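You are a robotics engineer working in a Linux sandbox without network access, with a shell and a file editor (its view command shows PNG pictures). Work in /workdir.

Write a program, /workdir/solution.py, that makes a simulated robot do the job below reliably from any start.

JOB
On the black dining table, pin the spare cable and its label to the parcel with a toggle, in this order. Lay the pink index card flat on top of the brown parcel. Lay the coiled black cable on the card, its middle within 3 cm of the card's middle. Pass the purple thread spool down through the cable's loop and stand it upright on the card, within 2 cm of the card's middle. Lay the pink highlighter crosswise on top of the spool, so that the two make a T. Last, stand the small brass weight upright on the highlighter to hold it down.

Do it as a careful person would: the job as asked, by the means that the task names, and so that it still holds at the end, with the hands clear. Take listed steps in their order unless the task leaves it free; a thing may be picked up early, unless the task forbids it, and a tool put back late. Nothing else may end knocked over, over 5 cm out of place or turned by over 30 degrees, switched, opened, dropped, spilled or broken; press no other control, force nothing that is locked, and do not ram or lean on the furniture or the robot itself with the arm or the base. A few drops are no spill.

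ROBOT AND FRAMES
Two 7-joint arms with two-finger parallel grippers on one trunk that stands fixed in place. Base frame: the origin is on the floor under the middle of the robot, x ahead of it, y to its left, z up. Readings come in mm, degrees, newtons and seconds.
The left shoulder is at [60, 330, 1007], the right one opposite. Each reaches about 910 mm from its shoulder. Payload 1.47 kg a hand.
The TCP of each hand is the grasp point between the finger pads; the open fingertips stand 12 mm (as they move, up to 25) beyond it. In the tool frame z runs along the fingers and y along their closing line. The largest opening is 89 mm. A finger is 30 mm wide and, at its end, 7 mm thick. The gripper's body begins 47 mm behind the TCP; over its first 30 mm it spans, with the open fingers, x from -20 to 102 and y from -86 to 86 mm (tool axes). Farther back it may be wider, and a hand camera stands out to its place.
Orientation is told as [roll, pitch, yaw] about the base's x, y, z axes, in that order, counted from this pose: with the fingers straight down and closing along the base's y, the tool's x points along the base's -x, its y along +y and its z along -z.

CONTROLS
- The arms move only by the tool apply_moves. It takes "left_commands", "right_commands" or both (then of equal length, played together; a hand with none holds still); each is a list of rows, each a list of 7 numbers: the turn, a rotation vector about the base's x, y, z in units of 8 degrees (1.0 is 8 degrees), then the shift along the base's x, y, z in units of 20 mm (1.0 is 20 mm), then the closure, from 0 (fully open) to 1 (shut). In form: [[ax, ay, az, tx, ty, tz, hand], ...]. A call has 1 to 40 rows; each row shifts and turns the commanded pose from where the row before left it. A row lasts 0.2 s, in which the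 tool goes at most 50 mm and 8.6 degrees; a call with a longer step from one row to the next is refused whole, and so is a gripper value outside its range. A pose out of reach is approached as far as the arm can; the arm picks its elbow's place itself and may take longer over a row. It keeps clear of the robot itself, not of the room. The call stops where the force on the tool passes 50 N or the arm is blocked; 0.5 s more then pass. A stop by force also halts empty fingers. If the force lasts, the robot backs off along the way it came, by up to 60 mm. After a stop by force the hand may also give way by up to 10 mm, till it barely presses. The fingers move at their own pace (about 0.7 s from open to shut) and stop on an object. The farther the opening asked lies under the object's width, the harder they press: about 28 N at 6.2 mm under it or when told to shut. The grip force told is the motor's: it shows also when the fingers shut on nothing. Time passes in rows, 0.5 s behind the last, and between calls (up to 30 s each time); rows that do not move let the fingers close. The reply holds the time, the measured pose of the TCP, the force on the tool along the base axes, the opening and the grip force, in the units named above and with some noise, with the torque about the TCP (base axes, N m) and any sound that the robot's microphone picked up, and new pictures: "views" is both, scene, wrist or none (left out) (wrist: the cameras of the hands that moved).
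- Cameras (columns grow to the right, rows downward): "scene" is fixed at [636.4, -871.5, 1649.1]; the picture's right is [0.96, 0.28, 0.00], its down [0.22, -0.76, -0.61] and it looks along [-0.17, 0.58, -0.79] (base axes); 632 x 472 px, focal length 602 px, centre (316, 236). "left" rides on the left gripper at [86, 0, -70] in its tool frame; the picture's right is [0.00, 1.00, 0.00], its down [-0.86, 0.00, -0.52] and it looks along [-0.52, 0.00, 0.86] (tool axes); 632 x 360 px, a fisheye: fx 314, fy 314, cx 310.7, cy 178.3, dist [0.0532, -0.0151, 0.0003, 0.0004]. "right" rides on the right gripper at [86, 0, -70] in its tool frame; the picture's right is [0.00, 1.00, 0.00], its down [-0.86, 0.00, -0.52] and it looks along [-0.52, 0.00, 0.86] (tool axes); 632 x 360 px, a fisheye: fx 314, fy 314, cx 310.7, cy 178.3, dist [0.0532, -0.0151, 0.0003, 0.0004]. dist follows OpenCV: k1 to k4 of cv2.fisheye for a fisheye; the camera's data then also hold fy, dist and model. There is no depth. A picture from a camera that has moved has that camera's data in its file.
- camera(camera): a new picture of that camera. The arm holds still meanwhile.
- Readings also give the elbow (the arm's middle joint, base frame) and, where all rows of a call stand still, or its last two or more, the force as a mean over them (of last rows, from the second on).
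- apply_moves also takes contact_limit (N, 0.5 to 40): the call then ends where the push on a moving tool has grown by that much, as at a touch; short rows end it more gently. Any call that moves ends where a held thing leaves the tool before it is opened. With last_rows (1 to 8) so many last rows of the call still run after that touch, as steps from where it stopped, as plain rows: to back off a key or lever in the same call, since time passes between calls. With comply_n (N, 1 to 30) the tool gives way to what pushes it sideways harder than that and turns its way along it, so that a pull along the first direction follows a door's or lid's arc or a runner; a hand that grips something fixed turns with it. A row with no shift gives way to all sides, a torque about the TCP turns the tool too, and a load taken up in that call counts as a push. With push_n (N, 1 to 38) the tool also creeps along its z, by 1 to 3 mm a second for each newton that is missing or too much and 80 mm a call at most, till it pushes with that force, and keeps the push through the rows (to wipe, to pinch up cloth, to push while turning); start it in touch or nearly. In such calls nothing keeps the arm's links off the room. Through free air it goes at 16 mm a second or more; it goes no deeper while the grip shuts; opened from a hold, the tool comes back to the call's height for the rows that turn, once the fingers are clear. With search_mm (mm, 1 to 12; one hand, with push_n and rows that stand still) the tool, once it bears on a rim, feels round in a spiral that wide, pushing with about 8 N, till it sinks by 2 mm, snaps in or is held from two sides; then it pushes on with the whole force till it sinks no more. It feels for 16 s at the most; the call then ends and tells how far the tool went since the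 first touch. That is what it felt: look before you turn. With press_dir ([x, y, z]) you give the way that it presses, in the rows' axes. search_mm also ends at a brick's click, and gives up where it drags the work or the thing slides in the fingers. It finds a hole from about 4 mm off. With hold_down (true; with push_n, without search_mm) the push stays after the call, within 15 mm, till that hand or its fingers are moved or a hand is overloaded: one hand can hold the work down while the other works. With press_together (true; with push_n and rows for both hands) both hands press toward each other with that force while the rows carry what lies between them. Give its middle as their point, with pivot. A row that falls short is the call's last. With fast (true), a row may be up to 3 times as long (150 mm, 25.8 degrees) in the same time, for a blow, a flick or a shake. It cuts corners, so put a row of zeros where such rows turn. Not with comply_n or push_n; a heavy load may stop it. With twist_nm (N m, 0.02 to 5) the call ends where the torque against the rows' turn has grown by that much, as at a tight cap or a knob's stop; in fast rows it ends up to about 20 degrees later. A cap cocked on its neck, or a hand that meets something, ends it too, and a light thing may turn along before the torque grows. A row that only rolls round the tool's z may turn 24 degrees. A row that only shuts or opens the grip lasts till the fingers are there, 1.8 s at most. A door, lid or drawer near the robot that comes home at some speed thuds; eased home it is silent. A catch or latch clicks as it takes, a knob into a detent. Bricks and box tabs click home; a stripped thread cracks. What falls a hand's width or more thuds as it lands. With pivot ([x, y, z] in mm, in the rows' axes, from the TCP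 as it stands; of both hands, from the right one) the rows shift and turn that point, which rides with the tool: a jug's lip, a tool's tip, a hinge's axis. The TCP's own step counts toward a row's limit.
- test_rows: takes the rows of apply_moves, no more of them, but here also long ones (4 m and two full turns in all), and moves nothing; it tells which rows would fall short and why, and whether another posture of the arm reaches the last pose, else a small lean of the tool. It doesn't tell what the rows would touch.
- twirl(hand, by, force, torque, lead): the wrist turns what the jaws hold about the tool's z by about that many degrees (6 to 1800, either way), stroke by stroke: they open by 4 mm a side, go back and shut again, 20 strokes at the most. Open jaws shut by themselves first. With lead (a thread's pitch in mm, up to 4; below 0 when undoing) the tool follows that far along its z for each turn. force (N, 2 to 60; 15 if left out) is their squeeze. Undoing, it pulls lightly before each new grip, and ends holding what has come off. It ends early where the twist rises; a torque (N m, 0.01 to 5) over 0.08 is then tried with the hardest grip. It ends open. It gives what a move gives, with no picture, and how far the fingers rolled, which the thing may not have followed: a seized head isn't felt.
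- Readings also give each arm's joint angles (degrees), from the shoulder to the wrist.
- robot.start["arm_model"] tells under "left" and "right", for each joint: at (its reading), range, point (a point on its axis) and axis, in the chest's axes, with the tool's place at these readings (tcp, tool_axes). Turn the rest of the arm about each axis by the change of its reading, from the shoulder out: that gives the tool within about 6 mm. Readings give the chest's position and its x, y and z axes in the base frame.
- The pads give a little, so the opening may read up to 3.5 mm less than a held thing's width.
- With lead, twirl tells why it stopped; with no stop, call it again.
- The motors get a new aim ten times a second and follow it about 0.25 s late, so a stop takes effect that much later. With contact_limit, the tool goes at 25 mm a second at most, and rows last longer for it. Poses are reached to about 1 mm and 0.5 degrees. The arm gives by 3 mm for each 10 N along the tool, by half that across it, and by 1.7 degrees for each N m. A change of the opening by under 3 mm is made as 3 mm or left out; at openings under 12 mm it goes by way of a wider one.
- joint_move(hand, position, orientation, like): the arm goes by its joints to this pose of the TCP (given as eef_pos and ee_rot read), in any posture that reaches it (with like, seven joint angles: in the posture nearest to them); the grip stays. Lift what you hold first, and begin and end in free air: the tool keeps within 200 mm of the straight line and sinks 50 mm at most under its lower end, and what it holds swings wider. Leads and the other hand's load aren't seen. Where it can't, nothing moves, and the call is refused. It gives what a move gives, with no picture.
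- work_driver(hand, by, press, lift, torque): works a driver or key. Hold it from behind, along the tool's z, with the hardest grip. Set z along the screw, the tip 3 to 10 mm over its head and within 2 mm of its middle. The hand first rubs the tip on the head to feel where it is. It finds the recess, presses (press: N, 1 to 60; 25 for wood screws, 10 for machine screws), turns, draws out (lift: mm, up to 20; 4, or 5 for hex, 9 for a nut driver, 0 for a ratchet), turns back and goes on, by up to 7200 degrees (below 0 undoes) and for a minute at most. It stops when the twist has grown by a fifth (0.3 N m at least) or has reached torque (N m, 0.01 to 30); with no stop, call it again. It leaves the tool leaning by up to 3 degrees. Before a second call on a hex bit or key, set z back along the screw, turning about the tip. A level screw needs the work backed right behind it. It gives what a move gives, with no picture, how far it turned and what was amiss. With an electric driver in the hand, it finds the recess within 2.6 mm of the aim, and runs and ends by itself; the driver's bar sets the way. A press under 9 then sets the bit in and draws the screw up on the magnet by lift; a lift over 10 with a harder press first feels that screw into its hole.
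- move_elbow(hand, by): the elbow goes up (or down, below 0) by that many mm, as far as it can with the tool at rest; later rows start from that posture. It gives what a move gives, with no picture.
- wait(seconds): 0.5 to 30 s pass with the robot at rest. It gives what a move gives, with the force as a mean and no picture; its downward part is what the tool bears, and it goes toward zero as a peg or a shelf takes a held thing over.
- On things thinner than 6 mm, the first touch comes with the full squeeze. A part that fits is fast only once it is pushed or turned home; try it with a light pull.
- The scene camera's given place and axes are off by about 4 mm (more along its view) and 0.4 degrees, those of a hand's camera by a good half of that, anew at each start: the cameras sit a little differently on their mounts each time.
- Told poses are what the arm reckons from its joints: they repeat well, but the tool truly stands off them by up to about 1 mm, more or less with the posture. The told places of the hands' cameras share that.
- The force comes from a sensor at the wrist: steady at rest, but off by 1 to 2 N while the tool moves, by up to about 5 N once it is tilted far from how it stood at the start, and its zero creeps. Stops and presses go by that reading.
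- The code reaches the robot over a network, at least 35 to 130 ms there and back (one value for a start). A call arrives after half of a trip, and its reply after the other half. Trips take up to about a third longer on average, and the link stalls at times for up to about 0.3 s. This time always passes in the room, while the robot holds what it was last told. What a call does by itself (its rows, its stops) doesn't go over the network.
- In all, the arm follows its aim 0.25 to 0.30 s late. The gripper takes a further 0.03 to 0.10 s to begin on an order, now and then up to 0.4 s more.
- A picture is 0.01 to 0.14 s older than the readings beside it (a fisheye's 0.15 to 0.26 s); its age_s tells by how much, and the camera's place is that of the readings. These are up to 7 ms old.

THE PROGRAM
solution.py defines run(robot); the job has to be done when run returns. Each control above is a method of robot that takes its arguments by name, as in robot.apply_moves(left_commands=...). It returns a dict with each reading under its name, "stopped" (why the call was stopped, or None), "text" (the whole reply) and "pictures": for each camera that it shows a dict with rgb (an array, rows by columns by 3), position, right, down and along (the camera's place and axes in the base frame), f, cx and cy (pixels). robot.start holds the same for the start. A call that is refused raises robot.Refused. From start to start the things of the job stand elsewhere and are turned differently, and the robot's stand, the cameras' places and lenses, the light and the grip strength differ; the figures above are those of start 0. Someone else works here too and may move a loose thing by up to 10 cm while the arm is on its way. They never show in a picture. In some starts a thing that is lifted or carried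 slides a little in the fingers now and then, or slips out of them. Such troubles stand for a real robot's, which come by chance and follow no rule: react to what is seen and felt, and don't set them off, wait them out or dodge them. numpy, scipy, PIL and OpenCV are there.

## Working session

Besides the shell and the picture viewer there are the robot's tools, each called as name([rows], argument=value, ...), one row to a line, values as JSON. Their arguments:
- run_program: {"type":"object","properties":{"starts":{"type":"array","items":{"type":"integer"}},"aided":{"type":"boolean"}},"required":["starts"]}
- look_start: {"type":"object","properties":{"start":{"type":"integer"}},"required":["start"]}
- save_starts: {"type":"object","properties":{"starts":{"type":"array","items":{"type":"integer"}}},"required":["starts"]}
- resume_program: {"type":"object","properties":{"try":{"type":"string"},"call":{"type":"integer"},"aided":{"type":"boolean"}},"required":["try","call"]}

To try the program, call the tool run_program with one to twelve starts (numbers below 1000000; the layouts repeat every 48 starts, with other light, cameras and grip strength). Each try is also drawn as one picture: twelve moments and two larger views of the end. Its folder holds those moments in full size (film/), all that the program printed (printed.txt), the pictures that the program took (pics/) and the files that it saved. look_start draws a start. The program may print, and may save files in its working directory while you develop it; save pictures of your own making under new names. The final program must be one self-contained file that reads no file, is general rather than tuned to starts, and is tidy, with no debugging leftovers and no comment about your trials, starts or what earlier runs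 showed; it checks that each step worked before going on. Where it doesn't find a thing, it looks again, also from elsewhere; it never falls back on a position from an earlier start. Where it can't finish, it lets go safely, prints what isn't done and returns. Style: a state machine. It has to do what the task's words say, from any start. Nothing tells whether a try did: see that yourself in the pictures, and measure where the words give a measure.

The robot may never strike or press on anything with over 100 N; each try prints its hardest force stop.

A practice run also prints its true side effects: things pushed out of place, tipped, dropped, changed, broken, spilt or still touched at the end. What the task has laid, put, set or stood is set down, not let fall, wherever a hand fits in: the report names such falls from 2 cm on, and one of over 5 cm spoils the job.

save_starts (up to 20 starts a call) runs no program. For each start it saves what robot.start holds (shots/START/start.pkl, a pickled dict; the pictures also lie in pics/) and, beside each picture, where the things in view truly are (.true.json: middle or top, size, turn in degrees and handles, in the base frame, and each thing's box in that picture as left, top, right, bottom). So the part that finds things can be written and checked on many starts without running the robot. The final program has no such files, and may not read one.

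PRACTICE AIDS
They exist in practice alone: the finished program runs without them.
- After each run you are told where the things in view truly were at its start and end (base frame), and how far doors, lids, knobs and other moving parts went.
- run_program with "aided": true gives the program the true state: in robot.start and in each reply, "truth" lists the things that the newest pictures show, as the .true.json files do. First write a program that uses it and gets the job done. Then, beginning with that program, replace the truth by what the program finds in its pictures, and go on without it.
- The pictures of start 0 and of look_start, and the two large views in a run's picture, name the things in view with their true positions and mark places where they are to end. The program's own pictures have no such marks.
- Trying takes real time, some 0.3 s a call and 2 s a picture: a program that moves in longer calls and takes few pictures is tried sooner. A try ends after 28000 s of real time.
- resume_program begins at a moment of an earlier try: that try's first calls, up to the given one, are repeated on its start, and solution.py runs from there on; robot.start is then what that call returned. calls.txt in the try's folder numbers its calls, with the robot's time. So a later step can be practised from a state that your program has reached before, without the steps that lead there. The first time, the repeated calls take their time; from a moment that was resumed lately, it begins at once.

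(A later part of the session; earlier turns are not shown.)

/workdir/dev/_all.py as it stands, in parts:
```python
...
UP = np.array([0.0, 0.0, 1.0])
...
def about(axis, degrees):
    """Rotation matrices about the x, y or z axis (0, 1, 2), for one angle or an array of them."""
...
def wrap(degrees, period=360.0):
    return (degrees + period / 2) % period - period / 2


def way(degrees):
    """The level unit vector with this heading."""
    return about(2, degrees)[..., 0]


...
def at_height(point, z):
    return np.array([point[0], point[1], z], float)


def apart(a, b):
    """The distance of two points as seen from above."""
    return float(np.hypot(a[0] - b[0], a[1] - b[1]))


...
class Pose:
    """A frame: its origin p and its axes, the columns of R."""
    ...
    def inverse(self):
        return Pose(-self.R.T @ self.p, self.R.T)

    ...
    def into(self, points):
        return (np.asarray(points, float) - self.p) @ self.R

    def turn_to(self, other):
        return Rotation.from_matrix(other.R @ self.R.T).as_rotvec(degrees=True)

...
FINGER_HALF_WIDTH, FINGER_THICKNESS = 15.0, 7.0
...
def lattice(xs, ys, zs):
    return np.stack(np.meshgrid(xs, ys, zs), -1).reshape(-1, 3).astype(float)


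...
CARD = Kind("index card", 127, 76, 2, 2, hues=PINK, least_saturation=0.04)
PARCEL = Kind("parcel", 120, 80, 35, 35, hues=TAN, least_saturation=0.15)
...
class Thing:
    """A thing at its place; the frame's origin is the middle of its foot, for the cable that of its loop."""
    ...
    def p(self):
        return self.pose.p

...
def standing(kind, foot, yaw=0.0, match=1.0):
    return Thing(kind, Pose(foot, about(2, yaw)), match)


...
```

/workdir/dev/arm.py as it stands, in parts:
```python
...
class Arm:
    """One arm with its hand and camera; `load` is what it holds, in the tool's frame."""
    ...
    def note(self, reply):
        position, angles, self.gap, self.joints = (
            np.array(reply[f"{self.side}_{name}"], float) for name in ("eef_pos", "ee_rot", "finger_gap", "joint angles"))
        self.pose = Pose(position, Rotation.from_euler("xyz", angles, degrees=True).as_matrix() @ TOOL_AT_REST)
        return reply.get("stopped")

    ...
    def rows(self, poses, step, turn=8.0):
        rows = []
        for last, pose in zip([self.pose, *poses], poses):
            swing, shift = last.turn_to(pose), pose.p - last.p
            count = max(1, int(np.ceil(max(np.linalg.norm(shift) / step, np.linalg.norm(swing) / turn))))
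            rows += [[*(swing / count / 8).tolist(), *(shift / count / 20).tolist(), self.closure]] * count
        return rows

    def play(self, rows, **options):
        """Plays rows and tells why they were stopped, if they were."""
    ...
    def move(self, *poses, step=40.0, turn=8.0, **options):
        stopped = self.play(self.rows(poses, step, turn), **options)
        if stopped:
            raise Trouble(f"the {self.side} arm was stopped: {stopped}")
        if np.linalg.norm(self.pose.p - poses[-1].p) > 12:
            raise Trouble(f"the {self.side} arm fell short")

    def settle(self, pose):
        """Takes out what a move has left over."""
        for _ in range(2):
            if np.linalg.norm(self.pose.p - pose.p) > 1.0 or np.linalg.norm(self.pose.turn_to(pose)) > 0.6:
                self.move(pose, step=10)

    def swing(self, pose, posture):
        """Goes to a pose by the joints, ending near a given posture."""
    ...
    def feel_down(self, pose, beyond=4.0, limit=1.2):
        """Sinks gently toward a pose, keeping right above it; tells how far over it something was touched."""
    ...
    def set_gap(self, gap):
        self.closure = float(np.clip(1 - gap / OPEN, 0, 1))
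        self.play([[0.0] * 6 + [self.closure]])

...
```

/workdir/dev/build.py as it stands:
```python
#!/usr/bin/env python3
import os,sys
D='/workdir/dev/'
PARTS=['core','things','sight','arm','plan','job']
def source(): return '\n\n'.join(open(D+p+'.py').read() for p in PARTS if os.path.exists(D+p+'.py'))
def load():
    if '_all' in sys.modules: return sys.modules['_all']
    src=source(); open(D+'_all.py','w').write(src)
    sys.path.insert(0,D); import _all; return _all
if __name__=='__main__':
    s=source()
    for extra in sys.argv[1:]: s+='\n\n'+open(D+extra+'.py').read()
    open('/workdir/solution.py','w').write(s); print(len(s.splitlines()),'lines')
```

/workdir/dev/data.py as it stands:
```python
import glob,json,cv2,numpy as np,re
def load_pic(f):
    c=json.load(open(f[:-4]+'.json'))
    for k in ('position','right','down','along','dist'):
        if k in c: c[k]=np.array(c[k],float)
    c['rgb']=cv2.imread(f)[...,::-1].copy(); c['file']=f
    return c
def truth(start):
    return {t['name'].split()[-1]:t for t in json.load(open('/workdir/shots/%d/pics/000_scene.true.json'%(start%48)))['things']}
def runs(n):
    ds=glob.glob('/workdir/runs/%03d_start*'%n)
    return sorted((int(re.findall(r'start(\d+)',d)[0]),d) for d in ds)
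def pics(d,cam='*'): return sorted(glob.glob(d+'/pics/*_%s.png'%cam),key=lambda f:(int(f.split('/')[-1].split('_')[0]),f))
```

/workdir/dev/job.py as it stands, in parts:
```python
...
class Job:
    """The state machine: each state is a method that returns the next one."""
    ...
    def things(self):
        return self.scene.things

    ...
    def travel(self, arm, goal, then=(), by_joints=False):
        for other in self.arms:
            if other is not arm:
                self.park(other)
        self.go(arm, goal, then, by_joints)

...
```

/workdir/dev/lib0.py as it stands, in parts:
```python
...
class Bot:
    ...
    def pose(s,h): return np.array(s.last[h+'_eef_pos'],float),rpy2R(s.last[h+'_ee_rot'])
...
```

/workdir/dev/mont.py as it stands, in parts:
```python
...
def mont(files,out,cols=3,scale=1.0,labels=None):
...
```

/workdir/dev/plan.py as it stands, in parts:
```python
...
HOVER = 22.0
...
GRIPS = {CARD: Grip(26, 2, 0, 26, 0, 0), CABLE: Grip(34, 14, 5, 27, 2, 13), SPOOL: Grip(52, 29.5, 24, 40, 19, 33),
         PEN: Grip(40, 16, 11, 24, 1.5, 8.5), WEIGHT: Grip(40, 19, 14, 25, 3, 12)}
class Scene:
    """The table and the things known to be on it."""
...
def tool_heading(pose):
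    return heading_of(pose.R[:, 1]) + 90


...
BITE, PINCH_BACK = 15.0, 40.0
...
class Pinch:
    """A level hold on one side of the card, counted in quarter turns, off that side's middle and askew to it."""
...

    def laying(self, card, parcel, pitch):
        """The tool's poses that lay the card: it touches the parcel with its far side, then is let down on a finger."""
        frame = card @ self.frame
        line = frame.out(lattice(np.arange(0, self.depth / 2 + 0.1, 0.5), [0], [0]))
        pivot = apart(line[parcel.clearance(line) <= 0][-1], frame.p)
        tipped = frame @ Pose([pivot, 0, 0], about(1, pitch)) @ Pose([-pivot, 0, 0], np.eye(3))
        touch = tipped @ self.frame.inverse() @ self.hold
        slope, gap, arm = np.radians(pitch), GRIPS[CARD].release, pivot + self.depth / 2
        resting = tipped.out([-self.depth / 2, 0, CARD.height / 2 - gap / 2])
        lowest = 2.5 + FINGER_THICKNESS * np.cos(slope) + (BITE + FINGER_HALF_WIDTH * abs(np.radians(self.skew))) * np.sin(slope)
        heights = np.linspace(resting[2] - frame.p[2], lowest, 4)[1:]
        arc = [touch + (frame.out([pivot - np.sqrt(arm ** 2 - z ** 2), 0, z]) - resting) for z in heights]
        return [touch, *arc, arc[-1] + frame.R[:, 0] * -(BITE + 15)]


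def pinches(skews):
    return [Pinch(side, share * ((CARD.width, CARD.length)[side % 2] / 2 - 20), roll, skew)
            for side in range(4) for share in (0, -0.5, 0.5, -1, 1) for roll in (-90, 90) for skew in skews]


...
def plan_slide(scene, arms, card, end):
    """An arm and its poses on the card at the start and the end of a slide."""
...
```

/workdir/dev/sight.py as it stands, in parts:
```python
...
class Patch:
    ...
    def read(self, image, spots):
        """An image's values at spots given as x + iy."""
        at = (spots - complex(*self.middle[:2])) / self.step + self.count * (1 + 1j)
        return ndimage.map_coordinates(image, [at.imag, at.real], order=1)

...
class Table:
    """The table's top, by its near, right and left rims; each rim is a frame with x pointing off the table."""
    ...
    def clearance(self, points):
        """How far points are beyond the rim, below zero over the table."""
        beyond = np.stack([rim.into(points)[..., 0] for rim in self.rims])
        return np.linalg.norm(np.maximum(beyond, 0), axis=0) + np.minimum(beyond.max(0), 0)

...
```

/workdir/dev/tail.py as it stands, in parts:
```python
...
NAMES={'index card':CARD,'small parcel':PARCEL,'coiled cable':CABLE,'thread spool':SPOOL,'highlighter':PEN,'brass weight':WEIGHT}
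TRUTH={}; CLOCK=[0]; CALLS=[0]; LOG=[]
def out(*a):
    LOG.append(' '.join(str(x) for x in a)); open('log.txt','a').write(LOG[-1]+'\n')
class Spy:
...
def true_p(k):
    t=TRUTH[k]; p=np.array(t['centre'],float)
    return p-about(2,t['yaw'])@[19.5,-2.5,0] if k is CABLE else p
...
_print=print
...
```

```bash
cd /workdir && tail -n +16 runs/013_start5/log.txt | grep -v "pic "
```

```text
    seen index card r14 m0.93 [ 568. -379.  740.] 68 err [1.1 0.6] 0.2
    seen spool r14 m0.86 [ 521. -245.  740.] 0 err [0.9 0.6] 0.0
SLIDE_CARD index card  t=52 call 26
    seen index card r10 m0.73 [ 569. -379.  740.] 68 err [2.2 0.9] 0.3
    slide from [ 568. -379.  740.] 68 to [ 580. -488.  740.] 68 over -0.4 start err [ 1.1 -0.2 -1. ] lean 8 h -11
      T index card [581.0, -476.0, 741.0] yaw 69.0 tilt 0 [740.0, 742.0]
    end err [ 1.8  1.8 -0.1] [ 0.5 -0.2 -0. ]
LOCATE index card  t=71 call 37
    seen index card r14 m0.89 [ 582. -475.  740.] 69 err [1.3 1.6] 0.3
SLIDE_CARD index card  t=74 call 41
    seen index card r10 m0.71 [ 583. -476.  740.] 69 err [2.4 1.4] 0.3
      T index card [531.0, -426.0, 741.0] yaw 71.0 tilt 0 [740.0, 742.0]
    slide from [ 582. -475.  740.] 69 to [ 583. -488.  740.] 69 over -2.8 start err [ 0.1 -0.3 -2.8] lean 8 h -16
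    end err [0.3 3.2 0. ] [ 0.2 -0.3  0.1]
LOCATE index card  t=90 call 54
    seen index card r14 m0.08 [ 595. -481.  740.] 71 err [ 64.  -54.5] -0.3
    seen index card r130 m0.77 [ 533. -426.  740.] 71 err [2.1 0.2] 0.3
SLIDE_CARD index card  t=93 call 58
    seen index card r10 m0.73 [ 534. -426.  740.] 71 err [2.9 0.3] 0.3
    slide from [ 533. -426.  740.] 71 to [ 535. -489.  740.] 71 over -0.4 start err [ 0.5  0.1 -0.9] lean 8 h -15
      T index card [536.0, -482.0, 741.0] yaw 72.0 tilt 0 [740.0, 742.0]
    end err [1.  1.8 0. ] [ 0.2 -0.1  0.1]
LOCATE index card  t=109 call 69
    seen index card r14 m0.88 [ 537. -481.  740.] 72 err [0.5 0.8] -0.1
PINCH_CARD index card  t=112 call 73
      swing to [-68.9, 52.1, 19.4, 78.4, 54.0, 111.0, -40.3]
    seen index card r10 m0.93 [ 538. -485.  740.] 72 err [ 1.8 -3.4] -0.1
    gap 2.3
      T index card [536.0, -483.0, 771.0] yaw 72.0 tilt 1 [769.0, 773.0]
LAY_CARD index card  t=127 call 85
      T index card [536.0, -482.0, 870.0] yaw 72.0 tilt 1 [868.0, 872.0]
      T index card [810.0, 75.0, 835.0] yaw 62.0 tilt 35 [798.0, 872.0]
    seen parcel r12 m0.64 [803.  61. 740.] 62 err [ 1.3 -2.7] 0.3
      T index card [810.0, 78.0, 835.0] yaw 62.0 tilt 35 [798.0, 872.0]
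      T index card [809.0, 76.0, 834.0] yaw 62.0 tilt 35 [797.0, 872.0]
      T index card [810.0, 76.0, 830.0] yaw 62.0 tilt 35 [793.0, 867.0]
      T index card [810.0, 76.0, 826.0] yaw 61.0 tilt 35 [789.0, 864.0]
      T index card [810.0, 77.0, 822.0] yaw 62.0 tilt 35 [785.0, 859.0]
      T index card [809.0, 76.0, 819.0] yaw 62.0 tilt 35 [781.0, 856.0]
      T index card [810.0, 76.0, 816.0] yaw 62.0 tilt 35 [779.0, 854.0]
      T index card [810.0, 76.0, 814.0] yaw 62.0 tilt 35 [776.0, 851.0]
      T index card [810.0, 76.0, 811.0] yaw 62.0 tilt 35 [773.0, 848.0]
      T index card [809.0, 77.0, 809.0] yaw 62.0 tilt 34 [772.0, 846.0]
    over None gap 2.3
      T index card [813.0, 84.0, 795.0] yaw 62.0 tilt 26 [765.0, 824.0]
      T index card [815.0, 88.0, 776.0] yaw 62.0 tilt 0 [775.0, 777.0]
CHECK index card  t=156 call 103
    seen parcel r14 m0.47 [802.  66. 740.] 62 err [0.3 1.8] 0.1
    seen index card r25 m0.72 [815.  90. 775.] 62 err [0.1 1.8] 0.2
LOCATE index card  t=158 call 106
    seen cable r14 m0.65 [634. -30. 740.] -91 err [-0.3  0.9] -0.5
    seen highlighter r14 m0.86 [596.  77. 740.] -38 err [0.8 0.4] -0.1
GRASP cable  t=160 call 109
    seen cable r10 m0.57 [634. -27. 740.] -90 err [-0.1  3.6] -0.1
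    gap 13.7 err [-0.2 -0.5  0.5] lean 31 heading -30 left
      T coiled cable [632.0, -48.0, 767.0] yaw -91.0 tilt 0 [760.0, 774.0]
SET_DOWN cable  t=177 call 120
      T coiled cable [632.0, -48.0, 796.0] yaw -91.0 tilt 0 [789.0, 803.0]
      T coiled cable [816.0, 74.0, 796.0] yaw -79.0 tilt 1 [788.0, 803.0]
    in hand 0.47 [0.08 3.25 0.  ] -0.6 gap 13.7
    anchor index card 0.46 [1.98 0.27 0.  ] 0.2
      T coiled cable [816.0, 76.0, 792.0] yaw -79.0 tilt 0 [785.0, 799.0]
      T coiled cable [816.0, 73.0, 788.0] yaw -79.0 tilt 0 [780.0, 795.0]
      T coiled cable [817.0, 75.0, 786.0] yaw -79.0 tilt 0 [778.0, 793.0]
      T coiled cable [815.0, 74.0, 785.0] yaw -79.0 tilt 1 [777.0, 792.0]
    over 0.5 err [-0.19 -0.24  0.5 ]
CHECK cable  t=191 call 131
    seen parcel r14 m0.39 [804.  66. 740.] 62 err [1.7 2. ] -0.2
    seen index card r14 m0.63 [818.  91. 775.] 62 err [3.1 2.7] -0.1
    seen cable r25 m0.56 [816.  96. 777.] -80 err [0.8 2.2] -1.1
LOCATE cable  t=193 call 134
    seen spool r14 m0.95 [ 523. -244.  740.] 0 err [2.9 2.3] 0.0
GRASP spool  t=197 call 137
    seen spool r10 m0.88 [ 520. -243.  740.] 0 err [0.2 3. ] 0.0
      T thread spool [522.0, -244.0, 760.0] yaw -130.0 tilt 0 [740.0, 780.0]
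    gap 30.0 err [0.5 0.8 0. ] lean 31 heading -45 left
      T thread spool [522.0, -244.0, 780.0] yaw -130.0 tilt 0 [760.0, 800.0]
SET_DOWN spool  t=208 call 145
      T thread spool [522.0, -244.0, 823.0] yaw -130.0 tilt 0 [803.0, 843.0]
      T thread spool [818.0, 93.0, 823.0] yaw -102.0 tilt 0 [803.0, 843.0]
      T thread spool [817.0, 96.0, 819.0] yaw -102.0 tilt 0 [799.0, 839.0]
    in hand 0.33 [1.48 3.89 0.  ] 0.0 gap 30.0
    anchor index card 0.45 [-0.37  0.24  0.  ] 0.7
    anchor cable 0.37 [-1.28  0.4   0.  ] 0.7
      T thread spool [818.0, 95.0, 816.0] yaw -102.0 tilt 0 [796.0, 836.0]
      T thread spool [817.0, 95.0, 811.0] yaw -102.0 tilt 0 [791.0, 831.0]
      T thread spool [818.0, 96.0, 807.0] yaw -102.0 tilt 0 [787.0, 827.0]
      T thread spool [817.0, 94.0, 804.0] yaw -102.0 tilt 0 [784.0, 824.0]
      T thread spool [818.0, 95.0, 799.0] yaw -102.0 tilt 0 [779.0, 819.0]
      T thread spool [817.0, 96.0, 797.0] yaw -102.0 tilt 0 [777.0, 817.0]
    over 0.20000000000004547 err [-0.19  0.13  0.2 ]
CHECK spool  t=228 call 160
    seen parcel r14 m0.60 [803.  67. 740.] 62 err [0.8 2.7] -0.2
    seen index card r14 m0.66 [817.  91. 775.] 62 err [1.6 2.8] -0.2
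    seen cable r14 m0.54 [814.  96. 777.] -80 err [-0.8  2.4] -0.6
    seen spool r25 m0.92 [818.  98. 777.] 28 err [1.2 3.3] 0.0
LOCATE spool  t=230 call 163
    seen highlighter r14 m0.86 [596.  80. 740.] -38 err [0.7 3.4] -0.5
GRASP highlighter  t=233 call 166
    seen highlighter r10 m0.85 [594.  82. 740.] -38 err [-1.5  4.9] -0.5
      T highlighter [597.0, 79.0, 749.0] yaw -39.0 tilt 7 [739.0, 758.0]
    gap 16.0 err [ 0.2  0.4 -0.4] lean 31 heading -38 left
      T highlighter [596.0, 79.0, 768.0] yaw -39.0 tilt 7 [759.0, 778.0]
SET_DOWN highlighter  t=243 call 175
      T highlighter [596.0, 80.0, 838.0] yaw -39.0 tilt 7 [829.0, 848.0]
      T highlighter [823.0, 96.0, 837.0] yaw -18.0 tilt 7 [827.0, 847.0]
    in hand 0.36 [5.35 3.5  0.  ] -1.4 gap 16.0
    anchor index card 0.38 [1.13 0.81 0.  ] 0.6
    anchor cable 0.27 [-1.22 -0.46  0.  ] 2.5
    anchor spool 0.01 [-2.92 -8.04  0.  ] 0.0
      T highlighter [823.0, 97.0, 833.0] yaw -18.0 tilt 8 [824.0, 843.0]
      T highlighter [822.0, 96.0, 830.0] yaw -18.0 tilt 7 [820.0, 840.0]
      T highlighter [823.0, 97.0, 827.0] yaw -17.0 tilt 7 [817.0, 837.0]
      T highlighter [822.0, 97.0, 825.0] yaw -18.0 tilt 8 [815.0, 835.0]
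    over -0.09999999999990905 err [ 0.01 -0.4  -0.1 ]
      T highlighter [822.0, 95.0, 825.0] yaw -18.0 tilt 1 [816.0, 834.0]
CHECK highlighter  t=259 call 189
    seen parcel r14 m0.30 [803.  64. 740.] 62 err [ 0.7 -0.2] -0.1
    seen index card r14 m0.47 [817.  88. 775.] 62 err [2.  0.2] -0.0
    seen cable r14 m0.33 [815.  93. 777.] -80 err [ 0.5 -0.3] -1.3
    seen spool r14 m0.13 [808.  83. 777.] 28 err [ -9.1 -12.1] 0.0
    seen highlighter r25 m0.70 [821.  96. 817.] -18 err [-1.3  0.7] 0.1
LOCATE highlighter  t=261 call 192
    seen weight r14 m0.79 [827. -73. 740.] 0 err [-1.6 -2.4] 0.0
    seen parcel r14 m0.15 [803.  64. 740.] 62 err [ 1.  -0.4] -0.2
    seen green marker r14 m0.84 [901.  36. 740.] -91 
GRASP weight  t=264 call 195
    seen weight r10 m0.71 [829. -72. 740.] 0 err [ 0.3 -0.6] 0.0
    gap 18.6 err [ 0.9 -0.   0.8] lean 52 heading -15 left
      T brass weight [828.0, -72.0, 772.0] yaw 33.0 tilt 0 [758.0, 785.0]
SET_DOWN weight  t=276 call 205
      T brass weight [829.0, -71.0, 860.0] yaw 33.0 tilt 0 [847.0, 874.0]
      T brass weight [816.0, 97.0, 859.0] yaw 31.0 tilt 0 [846.0, 873.0]
    in hand 0.26 [-1.66  1.98  0.  ] 0.0 gap 18.6
    anchor index card 0.12 [ 1.24 -0.38  0.  ] 0.3
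    anchor cable 0.18 [ 1.3  -0.16  0.  ] 0.1
    anchor spool 0.07 [3.88 1.58 0.  ] 0.0
    anchor highlighter 0.33 [4.55 1.99 0.  ] 0.3
    pen by sight -0.78
      T brass weight [818.0, 99.0, 854.0] yaw 31.0 tilt 0 [841.0, 868.0]
      T brass weight [817.0, 98.0, 851.0] yaw 31.0 tilt 0 [837.0, 864.0]
      T brass weight [816.0, 98.0, 849.0] yaw 31.0 tilt 0 [835.0, 862.0]
      T brass weight [818.0, 98.0, 847.0] yaw 31.0 tilt 0 [834.0, 861.0]
    over -0.6960902871351209 err [ 0.17  0.43 -0.7 ]
      T highlighter [821.0, 95.0, 825.0] yaw -18.0 tilt 3 [816.0, 835.0]
      T brass weight [818.0, 101.0, 846.0] yaw 29.0 tilt 15 [829.0, 862.0]
      T highlighter [822.0, 97.0, 825.0] yaw -18.0 tilt 12 [815.0, 836.0]
      T brass weight [820.0, 109.0, 843.0] yaw 27.0 tilt 30 [825.0, 862.0]
      T coiled cable [817.0, 76.0, 784.0] yaw -78.0 tilt 0 [777.0, 791.0]
      T thread spool [819.0, 99.0, 797.0] yaw -100.0 tilt 0 [777.0, 817.0]
      T highlighter [826.0, 105.0, 825.0] yaw -18.0 tilt 72 [814.0, 836.0]
      T brass weight [849.0, 237.0, 753.0] yaw 39.0 tilt 0 [740.0, 767.0]
CHECK weight  t=292 call 219
    seen parcel r14 m0.46 [804.  63. 740.] 62 err [ 1.7 -0.7] -0.3
    seen index card r14 m0.44 [819.  88. 775.] 63 err [3.7 0.5] 0.5
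    seen cable r14 m0.38 [813.  92. 777.] -75 err [-2.7 -3.4] 2.6
    seen spool r14 m0.40 [821.  99. 777.] 28 err [ 2.  -0.4] 0.0
    seen highlighter r14 m0.72 [825. 106. 817.] -17 err [-0.6  0.6] 0.5
    seen weight r25 m0.40 [818.  95. 834.] -2 err [ -31.  -141.7] 0.0
!! CHECK FAILED weight
end t=299 calls 225 cpu 32
```

```bash
cd /workdir && ls runs/013_start5/pics/*.png | xargs -n1 basename | tr '\n' ' '; python3 - <<'E'
import sys; sys.path.insert(0,'/workdir/dev')
from data import *; from mont import *
f=pics('/workdir/runs/013_start5')
sel=[f[i] for i in (-19,-18,-15,-11,-7,-6,-5,-3,-2)]
mont(sel,'view/a.png',3,1,[x.split('/')[-1] for x in sel])
E
sed -n '208,216p' runs/013_start5/calls.txt | cut -c1-330
```

```text
000_left.png 000_right.png 000_scene.png 003_left.png 007_right.png 010_left.png 012_left.png 017_right.png 019_right.png 026_left.png 032_right.png 037_right.png 050_right.png 055_right.png 070_right.png 075_right.png 088_right.png 095_right.png 107_right.png 128_right.png 131_right.png 139_left.png 148_left.png 159_left.png 163_left.png 167_left.png 177_left.png 191_left.png 195_left.png 200_left.png 209_left.png 217_left.png 223_left.png 226_left.png 231_left.png 241_left.png 250_left.png 255_left.png 208 280.0 s apply_moves
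209 280.1 s camera
210 281.4 s apply_moves
211 282.8 s apply_moves
212 284.2 s apply_moves
213 285.7 s apply_moves
214 287.1 s apply_moves
215 288.4 s apply_moves
216 289.5 s apply_moves
```

View /workdir/view/a.png

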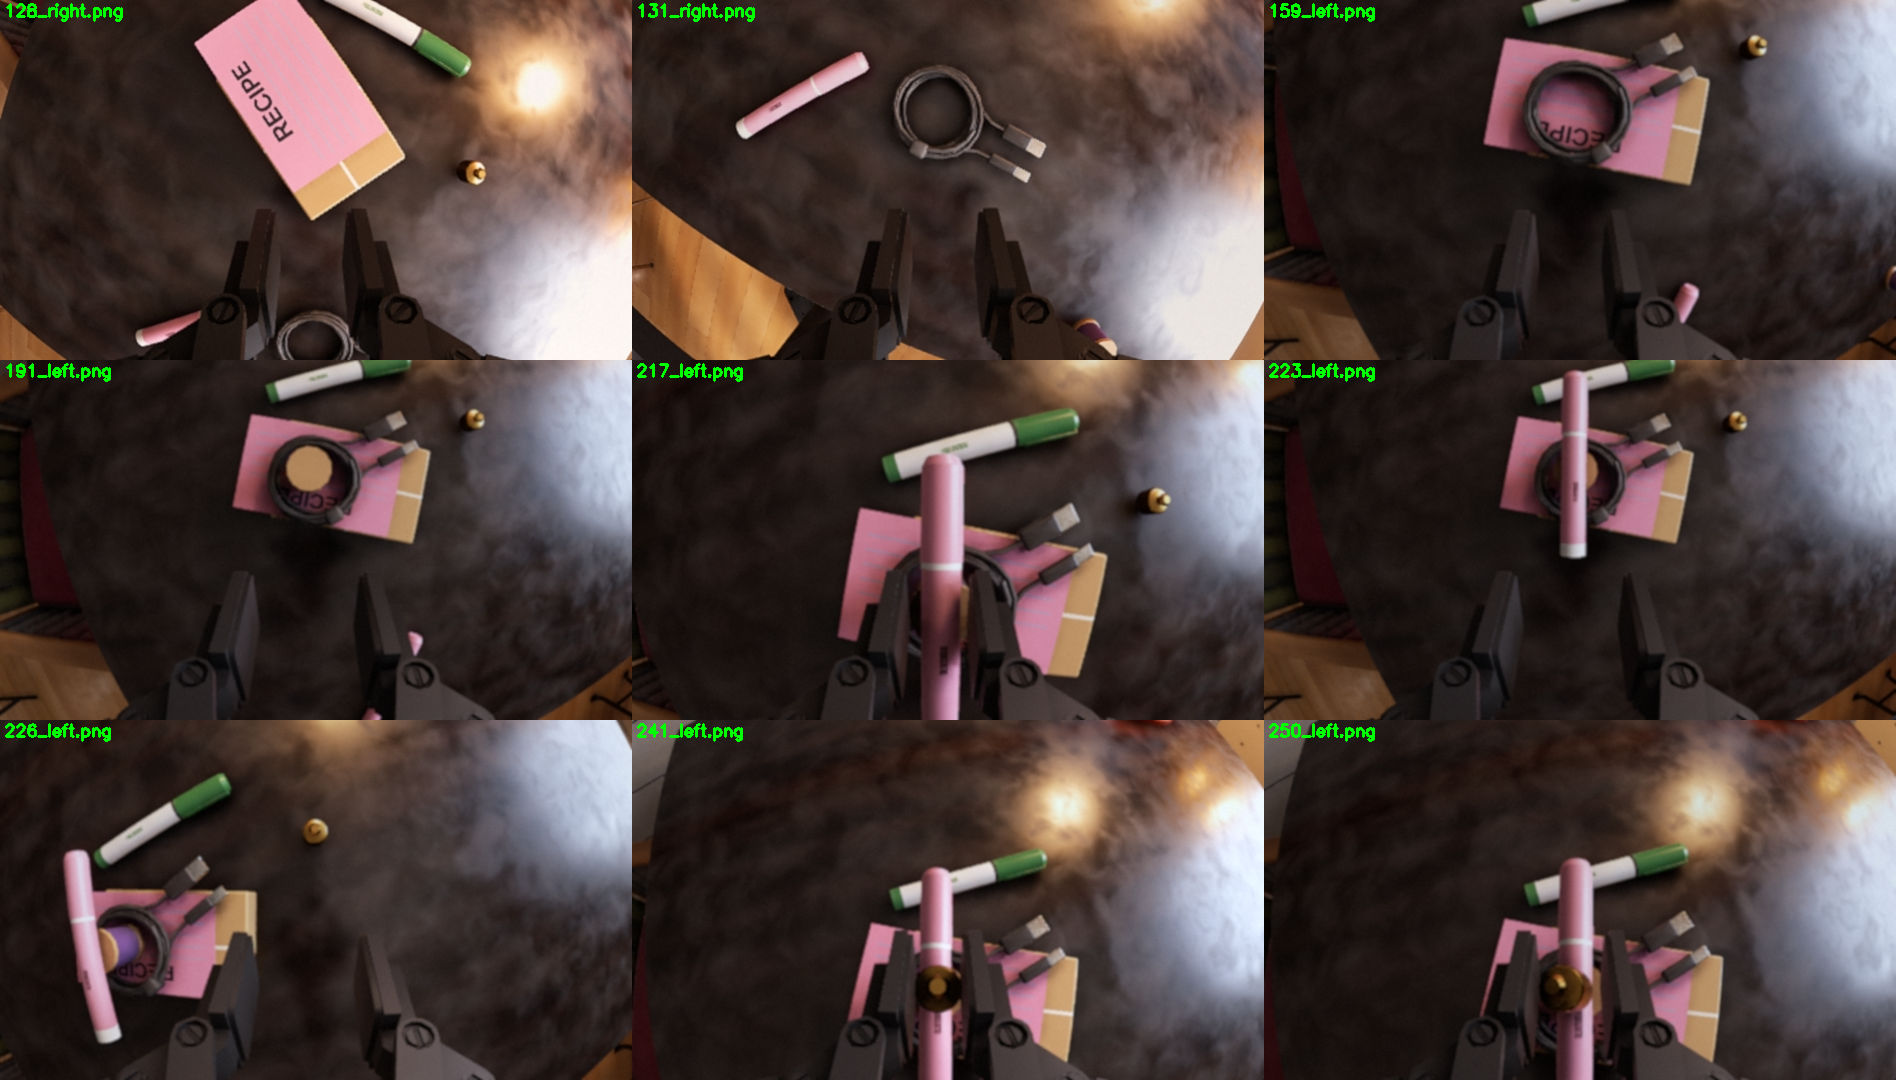

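```bash
cd /workdir/dev && cat > x1.py <<'E'
def run(robot):
    arm=Arm(robot if 'arm_model' in robot.start else None,'left'); arm.closure=1-14/89
    p0=arm.pose+UP*30; y=p0.R[:,1].copy(); h=way(tool_heading(p0))
    def e(): return '%.1f/%.1f/%.1f'%((arm.pose.p-p0.p)@y,(arm.pose.p-p0.p)@h,arm.pose.p[2]-p0.p[2])
    def rel(d,n,**k): arm.play([[0,0,0,*(np.array(d)/20/n).tolist(),arm.closure]]*n,**k); return e()
    arm.move(p0); _print('start',e())
    _print('vertical 2mm contact',[rel([0,0,-2],4,contact_limit=1.2) for i in range(6)])
    _print('vertical up plain',[rel([0,0,2],4) for i in range(6)])
    _print('vertical 1mm contact',[rel([0,0,-1],2,contact_limit=1.2) for i in range(6)])
    _print('corrected',[rel(-y*((arm.pose.p-p0.p)@y)+[0,0,-2],4,contact_limit=1.2) for i in range(6)])
    _print('up',rel([0,0,18],3))
    _print('half corrected',[rel(-.5*y*((arm.pose.p-p0.p)@y)+[0,0,-2],4,contact_limit=1.2) for i in range(6)])
    _print('zeros',[rel([0,0,0],2) for i in range(3)])
    _print('side .3',[rel(y*.3,1) for i in range(6)])
    _print('side -.3 with dip',[rel(-y*.3+UP*(1.5 if i%2 else -1.5),1) for i in range(6)])
    _print('open/close', [(arm.play([[0]*6+[g]]),e(),float(arm.gap))[1:] for g in (1-13/89,1-10/89,1-14/89)])
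E
python3 build.py tail x1
```

```text
1300 lines
```

resume_program(try="runs/013_start5", call=208, aided=true)

```text
start 5: the program ran to its end; ended at 340 s after 50 calls; force stops 0; side effects: weight is still touched; picture: runs/014_start5/film.png
truly, at the start (base frame, mm): index card middle [567.0, -380.0, 741.0], turned 68.0 degrees; small parcel middle [802.0, 64.0, 757.0], turned 62.0 degrees; coiled cable middle [632.0, -50.0, 747.0], turned -90.0 degrees; thread spool middle [520.0, -246.0, 760.0], turned -131.0 degrees; highlighter middle [595.0, 77.0, 748.0], turned -38.0 degrees; brass weight middle [829.0, -71.0, 753.0], turned 33.0 degrees
truly, at the end (base frame, mm): index card middle [815.0, 88.0, 776.0], turned 62.0 degrees; small parcel middle [802.0, 64.0, 757.0], turned 62.0 degrees; coiled cable middle [816.0, 74.0, 784.0], turned -79.0 degrees; thread spool middle [817.0, 95.0, 797.0], turned -102.0 degrees; highlighter middle [822.0, 95.0, 825.0], turned -18.0 degrees; brass weight middle [816.0, 97.0, 877.0], turned 31.0 degrees; marker pen middle [901.0, 40.0, 749.0], turned -90.0 degrees
start -0.9/-0.5/-2.4
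vertical 2mm contact ['-0.4/0.3/-2.2', '-0.6/0.3/-3.9', '-0.6/0.5/-6.8', '-0.5/0.7/-7.8', '-0.6/0.9/-10.1', '-0.4/0.8/-12.4']
vertical up plain ['-0.8/0.7/-10.6', '-0.6/1.0/-8.1', '-0.5/0.9/-6.2', '-0.4/1.0/-4.6', '-0.5/0.8/-2.0', '-0.3/0.7/-0.3']
vertical 1mm contact ['-0.4/0.7/-0.5', '-0.3/0.6/-2.0', '-0.6/0.9/-3.4', '-0.4/1.0/-4.3', '-0.5/1.1/-5.5', '-0.4/0.9/-6.6']
corrected ['0.0/0.5/-7.8', '0.1/0.5/-10.4', '0.2/0.7/-12.8', '0.0/0.4/-13.8', '0.1/0.6/-16.9', '0.2/0.6/-17.9']
up -0.1/0.8/0.0
half corrected ['-0.2/0.7/-2.1', '-0.2/0.8/-3.9', '-0.3/0.9/-6.7', '-0.2/0.9/-7.5', '-0.1/0.9/-10.0', '-0.2/0.9/-12.4']
zeros ['-0.2/1.0/-12.3', '-0.2/1.0/-12.3', '-0.2/1.0/-12.3']
side .3 ['0.8/0.4/-12.4', '0.7/0.4/-12.3', '0.7/0.4/-12.4', '0.7/0.4/-12.3', '2.1/0.7/-12.5', '2.1/0.7/-12.5']
side -.3 with dip ['1.8/0.6/-13.7', '1.2/-0.3/-11.9', '0.3/0.6/-14.2', '0.6/0.7/-12.0', '0.5/0.8/-13.5', '0.3/0.6/-12.8']
open/close [('-0.1/-0.1/-11.9', 18.6), ('-0.1/-0.0/-11.9', 18.6), ('-0.1/-0.0/-12.0', 18.6)]
```

```bash
cd /workdir/dev && cat > x1.py <<'E'
def run(robot):
    arm=Arm(robot,'left'); arm.closure=1-14/89
    p0=arm.pose+UP*50; y=p0.R[:,1].copy(); h=way(tool_heading(p0))
    arm.move(p0); arm.swing(p0,arm.joints); c=[p0.p.copy()]
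    def e(): d=arm.pose.p-c[0]; return '%.1f/%.1f/%.1f'%(d@y,d@h,d[2])
    def rel(d,n,z=0,**k):
        c[0]=c[0]+d; arm.play([[0,0,0,*(np.array(d)/20/n).tolist(),arm.closure]]*n+[[0]*6+[arm.closure]]*z,**k); return e()
    def P(n,l): _print(n,' '.join(l),arm.joints,np.round(p0.turn_to(arm.pose),1))
    def grip(g): arm.closure=1-g/89; arm.play([[0]*6+[arm.closure]]); return e()
    P('swing',[e()])
    P('zeros',[rel([0,0,0],1),rel([0,0,0],8)])
    P('grip',[grip(10),grip(14)])
    P('down2x4',[rel([0,0,-2],4) for i in range(5)])
    P('grip',[grip(10),grip(14)])
    P('down2x1',[rel([0,0,-2],1) for i in range(5)])
    P('grip',[grip(10),grip(14)])
    P('down3x3+zeros',[rel([0,0,-3],3,3) for i in range(4)])
    P('grip',[grip(10),grip(14)])
    P('up10',[rel([0,0,10],2) for i in range(3)])
    P('grip',[grip(10),grip(14)])
    P('down contact',[rel([0,0,-2],4,contact_limit=1.2) for i in range(5)])
    P('grip',[grip(10),grip(14)])
    P('side.3+grip',[rel(y*.3,1)+'>'+grip(10 if i%2==0 else 14) for i in range(6)])
    P('wait',[(arm.note(robot.wait(seconds=2)),e())[1]])
E
python3 build.py tail x1
```

```text
1308 lines
```

resume_program(try="runs/013_start5", call=208, aided=true)

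```text
start 5: the program ran to its end; ended at 344 s after 51 calls; force stops 0; side effects: weight is still touched; picture: runs/015_start5/film.png
truly, at the start (base frame, mm): index card middle [567.0, -380.0, 741.0], turned 68.0 degrees; small parcel middle [802.0, 64.0, 757.0], turned 62.0 degrees; coiled cable middle [632.0, -50.0, 747.0], turned -90.0 degrees; thread spool middle [520.0, -246.0, 760.0], turned -131.0 degrees; highlighter middle [595.0, 77.0, 748.0], turned -38.0 degrees; brass weight middle [829.0, -71.0, 753.0], turned 33.0 degrees
truly, at the end (base frame, mm): index card middle [815.0, 88.0, 776.0], turned 62.0 degrees; small parcel middle [802.0, 64.0, 757.0], turned 62.0 degrees; coiled cable middle [816.0, 74.0, 784.0], turned -79.0 degrees; thread spool middle [817.0, 95.0, 797.0], turned -102.0 degrees; highlighter middle [822.0, 95.0, 825.0], turned -18.0 degrees; brass weight middle [815.0, 95.0, 897.0], turned 31.0 degrees; marker pen middle [901.0, 40.0, 749.0], turned -90.0 degrees
swing 0.3/0.1/-0.5 [ 12.3  42.5   2.7  88.2 -24.5  -2.7  21.3] [ 0.  -0.1  0.1]
zeros 0.3/0.1/-0.5 0.3/0.1/-0.5 [ 12.3  42.5   2.8  88.2 -24.5  -2.7  21.3] [ 0.  -0.1  0.1]
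grip 0.3/0.2/-0.7 0.1/0.3/0.3 [ 12.2  42.5   2.9  88.1 -24.5  -2.6  21.2] [ 0.  -0.1  0.1]
down2x4 0.2/0.5/-0.6 0.1/0.3/0.3 0.1/0.3/-0.4 0.5/0.6/0.7 -0.1/-0.4/-0.2 [ 12.9  43.4   1.8  88.3 -24.4  -3.9  21.6] [ 0.  -0.1  0.1]
grip -0.1/-0.3/-0.3 -0.1/-0.3/-0.5 [ 12.9  43.5   1.8  88.3 -24.4  -3.8  21.6] [ 0.1 -0.   0.1]
down2x1 -0.2/-0.3/0.2 -0.1/-0.1/0.0 -0.3/-0.2/-0.2 -0.2/-0.1/-0.4 -0.1/0.2/-0.6 [ 13.5  44.6   0.9  88.2 -24.3  -4.9  21.9] [ 0.1 -0.   0.2]
grip -0.0/0.1/0.3 -0.0/0.1/0.0 [ 13.5  44.5   0.9  88.1 -24.2  -4.9  21.9] [ 0.1 -0.   0.2]
down3x3+zeros -0.2/0.0/0.1 -0.5/0.2/-0.3 -0.3/0.3/0.1 -0.2/0.4/-0.3 [ 14.2  45.9  -0.2  88.  -24.   -6.2  22.2] [ 0.1 -0.   0.2]
grip -0.2/0.4/-0.4 -0.2/0.4/-0.6 [ 14.2  45.9  -0.2  87.9 -24.   -6.2  22.2] [ 0.1 -0.   0.2]
up10 -0.3/0.5/-0.4 0.6/0.1/-0.4 -0.3/0.0/0.2 [ 12.4  42.6   2.6  88.2 -24.1  -2.8  21. ] [ 0.1 -0.   0.2]
grip -0.3/0.1/0.0 -0.3/0.1/-0.2 [ 12.4  42.7   2.7  88.2 -24.   -2.8  20.9] [ 0.1 -0.   0.2]
down contact -0.4/-0.0/0.3 -0.2/0.3/-0.5 -0.1/0.4/0.4 0.1/0.3/-0.4 -0.1/0.3/0.6 [ 13.   43.7   1.7  88.1 -24.   -3.8  21.3] [ 0.1 -0.   0.2]
grip 0.2/0.5/-0.5 0.1/0.4/0.5 [ 13.   43.7   1.8  88.1 -23.9  -3.8  21.2] [ 0.1 -0.   0.2]
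side.3+grip -0.2/0.4/0.5>-0.2/0.4/0.3 0.3/0.1/-0.1>0.3/0.1/-0.2 0.0/0.1/-0.1>0.1/0.1/-0.3 -0.2/0.1/-0.3>-0.2/0.1/-0.5 -0.5/0.1/-0.4>0.0/-0.6/0.4 0.4/0.2/0.1>0.1/-0.5/-0.0 [ 13.4  43.5   1.5  88.3 -23.9  -3.8  21.4] [0.1 0.1 0.2]
wait 0.1/-0.5/-0.0 [ 13.4  43.5   1.5  88.3 -23.9  -3.8  21.4] [0.1 0.1 0.2]
```

```bash
cd /workdir && cat runs/015_start5/printed.txt | head -8
```

```text
swing 0.3/0.1/-0.5 [ 12.3  42.5   2.7  88.2 -24.5  -2.7  21.3] [ 0.  -0.1  0.1]
zeros 0.3/0.1/-0.5 0.3/0.1/-0.5 [ 12.3  42.5   2.8  88.2 -24.5  -2.7  21.3] [ 0.  -0.1  0.1]
grip 0.3/0.2/-0.7 0.1/0.3/0.3 [ 12.2  42.5   2.9  88.1 -24.5  -2.6  21.2] [ 0.  -0.1  0.1]
down2x4 0.2/0.5/-0.6 0.1/0.3/0.3 0.1/0.3/-0.4 0.5/0.6/0.7 -0.1/-0.4/-0.2 [ 12.9  43.4   1.8  88.3 -24.4  -3.9  21.6] [ 0.  -0.1  0.1]
grip -0.1/-0.3/-0.3 -0.1/-0.3/-0.5 [ 12.9  43.5   1.8  88.3 -24.4  -3.8  21.6] [ 0.1 -0.   0.1]
down2x1 -0.2/-0.3/0.2 -0.1/-0.1/0.0 -0.3/-0.2/-0.2 -0.2/-0.1/-0.4 -0.1/0.2/-0.6 [ 13.5  44.6   0.9  88.2 -24.3  -4.9  21.9] [ 0.1 -0.   0.2]
grip -0.0/0.1/0.3 -0.0/0.1/0.0 [ 13.5  44.5   0.9  88.1 -24.2  -4.9  21.9] [ 0.1 -0.   0.2]
down3x3+zeros -0.2/0.0/0.1 -0.5/0.2/-0.3 -0.3/0.3/0.1 -0.2/0.4/-0.3 [ 14.2  45.9  -0.2  88.  -24.   -6.2  22.2] [ 0.1 -0.   0.2]
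```

```bash
cd /workdir/dev && python3 - <<'E'
s=open('plan.py').read()
a=s.index('    def laying(self'); b=s.index('def pinches(')
s=s[:a]+'''    def laying(self, card, parcel, pitch):
        """The tool's poses that lay the card: its far side is set on the parcel, and the near one let down on a finger."""
        frame, gap, slope = card @ self.frame, GRIPS[CARD].release, np.radians(pitch)
        line = frame.out(lattice(np.arange(0, self.depth / 2), [0], [0]))
        foot = apart(line[parcel.clearance(line) < -16][-1], frame.p)
        tipped = frame @ Pose([foot, 0, 0], about(1, pitch)) @ Pose([-self.depth / 2, 0, 0], np.eye(3))
        touch = tipped @ self.frame.inverse() @ self.hold
        resting = tipped.out([-self.depth / 2, 0, CARD.height / 2 - gap / 2])
        lowest = 2.5 + FINGER_THICKNESS * np.cos(slope) + (BITE + FINGER_HALF_WIDTH * abs(np.radians(self.skew))) * np.sin(slope)
        heights = np.linspace(resting[2] - frame.p[2], lowest, 4)[1:]
        feet = (foot, foot, self.depth / 2)
        arc = [touch + (frame.out([x - np.sqrt(self.depth ** 2 - z ** 2), 0, z]) - resting) for x, z in zip(feet, heights)]
        return [touch, *arc, arc[-1] + frame.R[:, 0] * -(BITE + 15)]


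'''+s[b:]
open('plan.py','w').write(s)
E
cat > xlib.py <<'E'
def fake_table(near,right,ang=2.0):
    T=Table.__new__(Table); f=Pose([near,0,740],about(2,ang))
    T.rims=[Pose(f.p,about(2,ang+180)),Pose(f.out([70,right-2.4,0]),about(2,ang+270)),Pose(f.out([70,right+895,0]),about(2,ang+90))]
    T.front=Pose(f.out([0,right+446,0]),f.R); return T
def true_thing(k):
    t=TRUTH[k]; return standing(k,at_height(true_p(k),t['foot_top_z'][0]),t['yaw'])
def resumed(robot,start):
    import pickle,json
    robot=Spy(robot); job=Job(robot); job.scene=Scene(fake_table(*pickle.load(open('/workdir/dev/tables.pkl','rb'))[start%48]))
    for t in json.load(open('/workdir/shots/%d/pics/000_scene.true.json'%(start%48)))['things']:
        if t['name'] in NAMES: TRUTH[NAMES[t['name']]]=t
    robot.camera(camera='scene')
    for k in TRUTH: job.things[k]=true_thing(k)
    for a in job.arms: a.parked=abs(a.pose.p[0]-330)<5 and abs(a.pose.p[2]-1060)<5; a.closure=float(1-a.gap/89)
    return job
def rel(k,ref):
    d=true_thing(ref).pose.into(true_thing(k).p); return '%s in %s: %s yaw %.0f tilt %s foot %s'%(k.name,ref.name,np.round(d[:2]),wrap(TRUTH[k]['yaw']-TRUTH[ref]['yaw'],180),TRUTH[k]['tilt'],TRUTH[k]['foot_top_z'])
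E
cat > x1.py <<'E'
def run(robot):
    job=resumed(robot,5); arm=job.arms[1]; arm.closure=1.0; card=job.things.pop(CARD); parcel=job.things[PARCEL]
    pinch=Pinch(0,0,90); arm.load=Thing(CARD,pinch.hold.inverse()); _print(np.round((arm.pose@arm.load.pose).p-card.p,1))
    path=pinch.laying(parcel.pose@Pose(UP*35,about(2,0)),parcel,36)
    job.travel(arm,path[0]+UP*HOVER,path); arm.settle(path[0]+UP*HOVER)
    def show(t): job.robot.camera(camera='scene'); _print(t,rel(CARD,PARCEL))
    show(('over',arm.feel_down(path[0],beyond=6)))
    arm.set_gap(26); show('open'); arm.load=None
    for p in path[1:]: arm.move(p,step=5); show('arc')
    arm.move(path[-1]+UP*40,step=15)
    job.things[CARD]=true_thing(CARD)
    for f,d in ((4,[15,0,0]),(8,[-15,0,0]),(3,[0,15,0]),(6,[0,-15,0])):
        card=true_thing(CARD); end=card.pose+parcel.pose.R@d
        arm,hold=plan_slide(job.scene,job.arms,card,end); arm.set_gap(40); start=card.pose@hold
        job.travel(arm,start+UP*8); arm.feel_down(start)
        push=dict(push_n=f,press_dir=[0,0,-1]); arm.play(arm.rows([arm.pose]*4,1),**push)
        arm.play(arm.rows([arm.pose+(end.p-card.p)],3),**push); arm.move(arm.pose+UP*30,step=10); show((f,d,TRUTH[PARCEL]['centre']))
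E
python3 build.py tail xlib x1; sed -n '83,87p' ../runs/013_start5/calls.txt
```

```text
1320 lines
83 124.9 s apply_moves
84 125.9 s apply_moves
85 127.3 s apply_moves
86 127.5 s test_rows
87 128.9 s apply_moves
```

resume_program(try="runs/013_start5", call=85, aided=true)

```text
start 5: the program crashed; ended at 161 s after 28 calls; force stops 0; side effects: none; picture: runs/016_start5/film.png
truly, at the start (base frame, mm): index card middle [567.0, -380.0, 741.0], turned 68.0 degrees; small parcel middle [802.0, 64.0, 757.0], turned 62.0 degrees; coiled cable middle [632.0, -50.0, 747.0], turned -90.0 degrees; thread spool middle [520.0, -246.0, 760.0], turned -131.0 degrees; highlighter middle [595.0, 77.0, 748.0], turned -38.0 degrees; brass weight middle [829.0, -71.0, 753.0], turned 33.0 degrees
truly, at the end (base frame, mm): index card middle [796.0, 74.0, 776.0], turned 62.0 degrees; small parcel middle [802.0, 64.0, 757.0], turned 62.0 degrees; coiled cable middle [632.0, -50.0, 747.0], turned -90.0 degrees; thread spool middle [520.0, -246.0, 760.0], turned -131.0 degrees; highlighter middle [595.0, 77.0, 748.0], turned -38.0 degrees; brass weight middle [829.0, -71.0, 753.0], turned 33.0 degrees; marker pen middle [901.0, 40.0, 749.0], turned -90.0 degrees
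[ 9.8 -1.4 -0.6]
('over', None) index card in parcel: [-7.  9.] yaw 0 tilt 33 foot [774.0, 845.0]
open index card in parcel: [-10.   8.] yaw 0 tilt 27 foot [773.0, 834.0]
arc index card in parcel: [-13.   9.] yaw 0 tilt 22 foot [773.0, 822.0]
arc index card in parcel: [-14.   9.] yaw 0 tilt 13 foot [773.0, 805.0]
arc index card in parcel: [6. 9.] yaw 0 tilt 5 foot [774.0, 788.0]
arc index card in parcel: [ 6. 10.] yaw 0 tilt 0 foot [775.0, 777.0]
Traceback (most recent call last):
  File "solution.py", line 1317, in run
    arm,hold=plan_slide(job.scene,job.arms,card,end); arm.set_gap(40); start=card.pose@hold
    ^^^^^^^^
TypeError: cannot unpack non-iterable NoneType object
```

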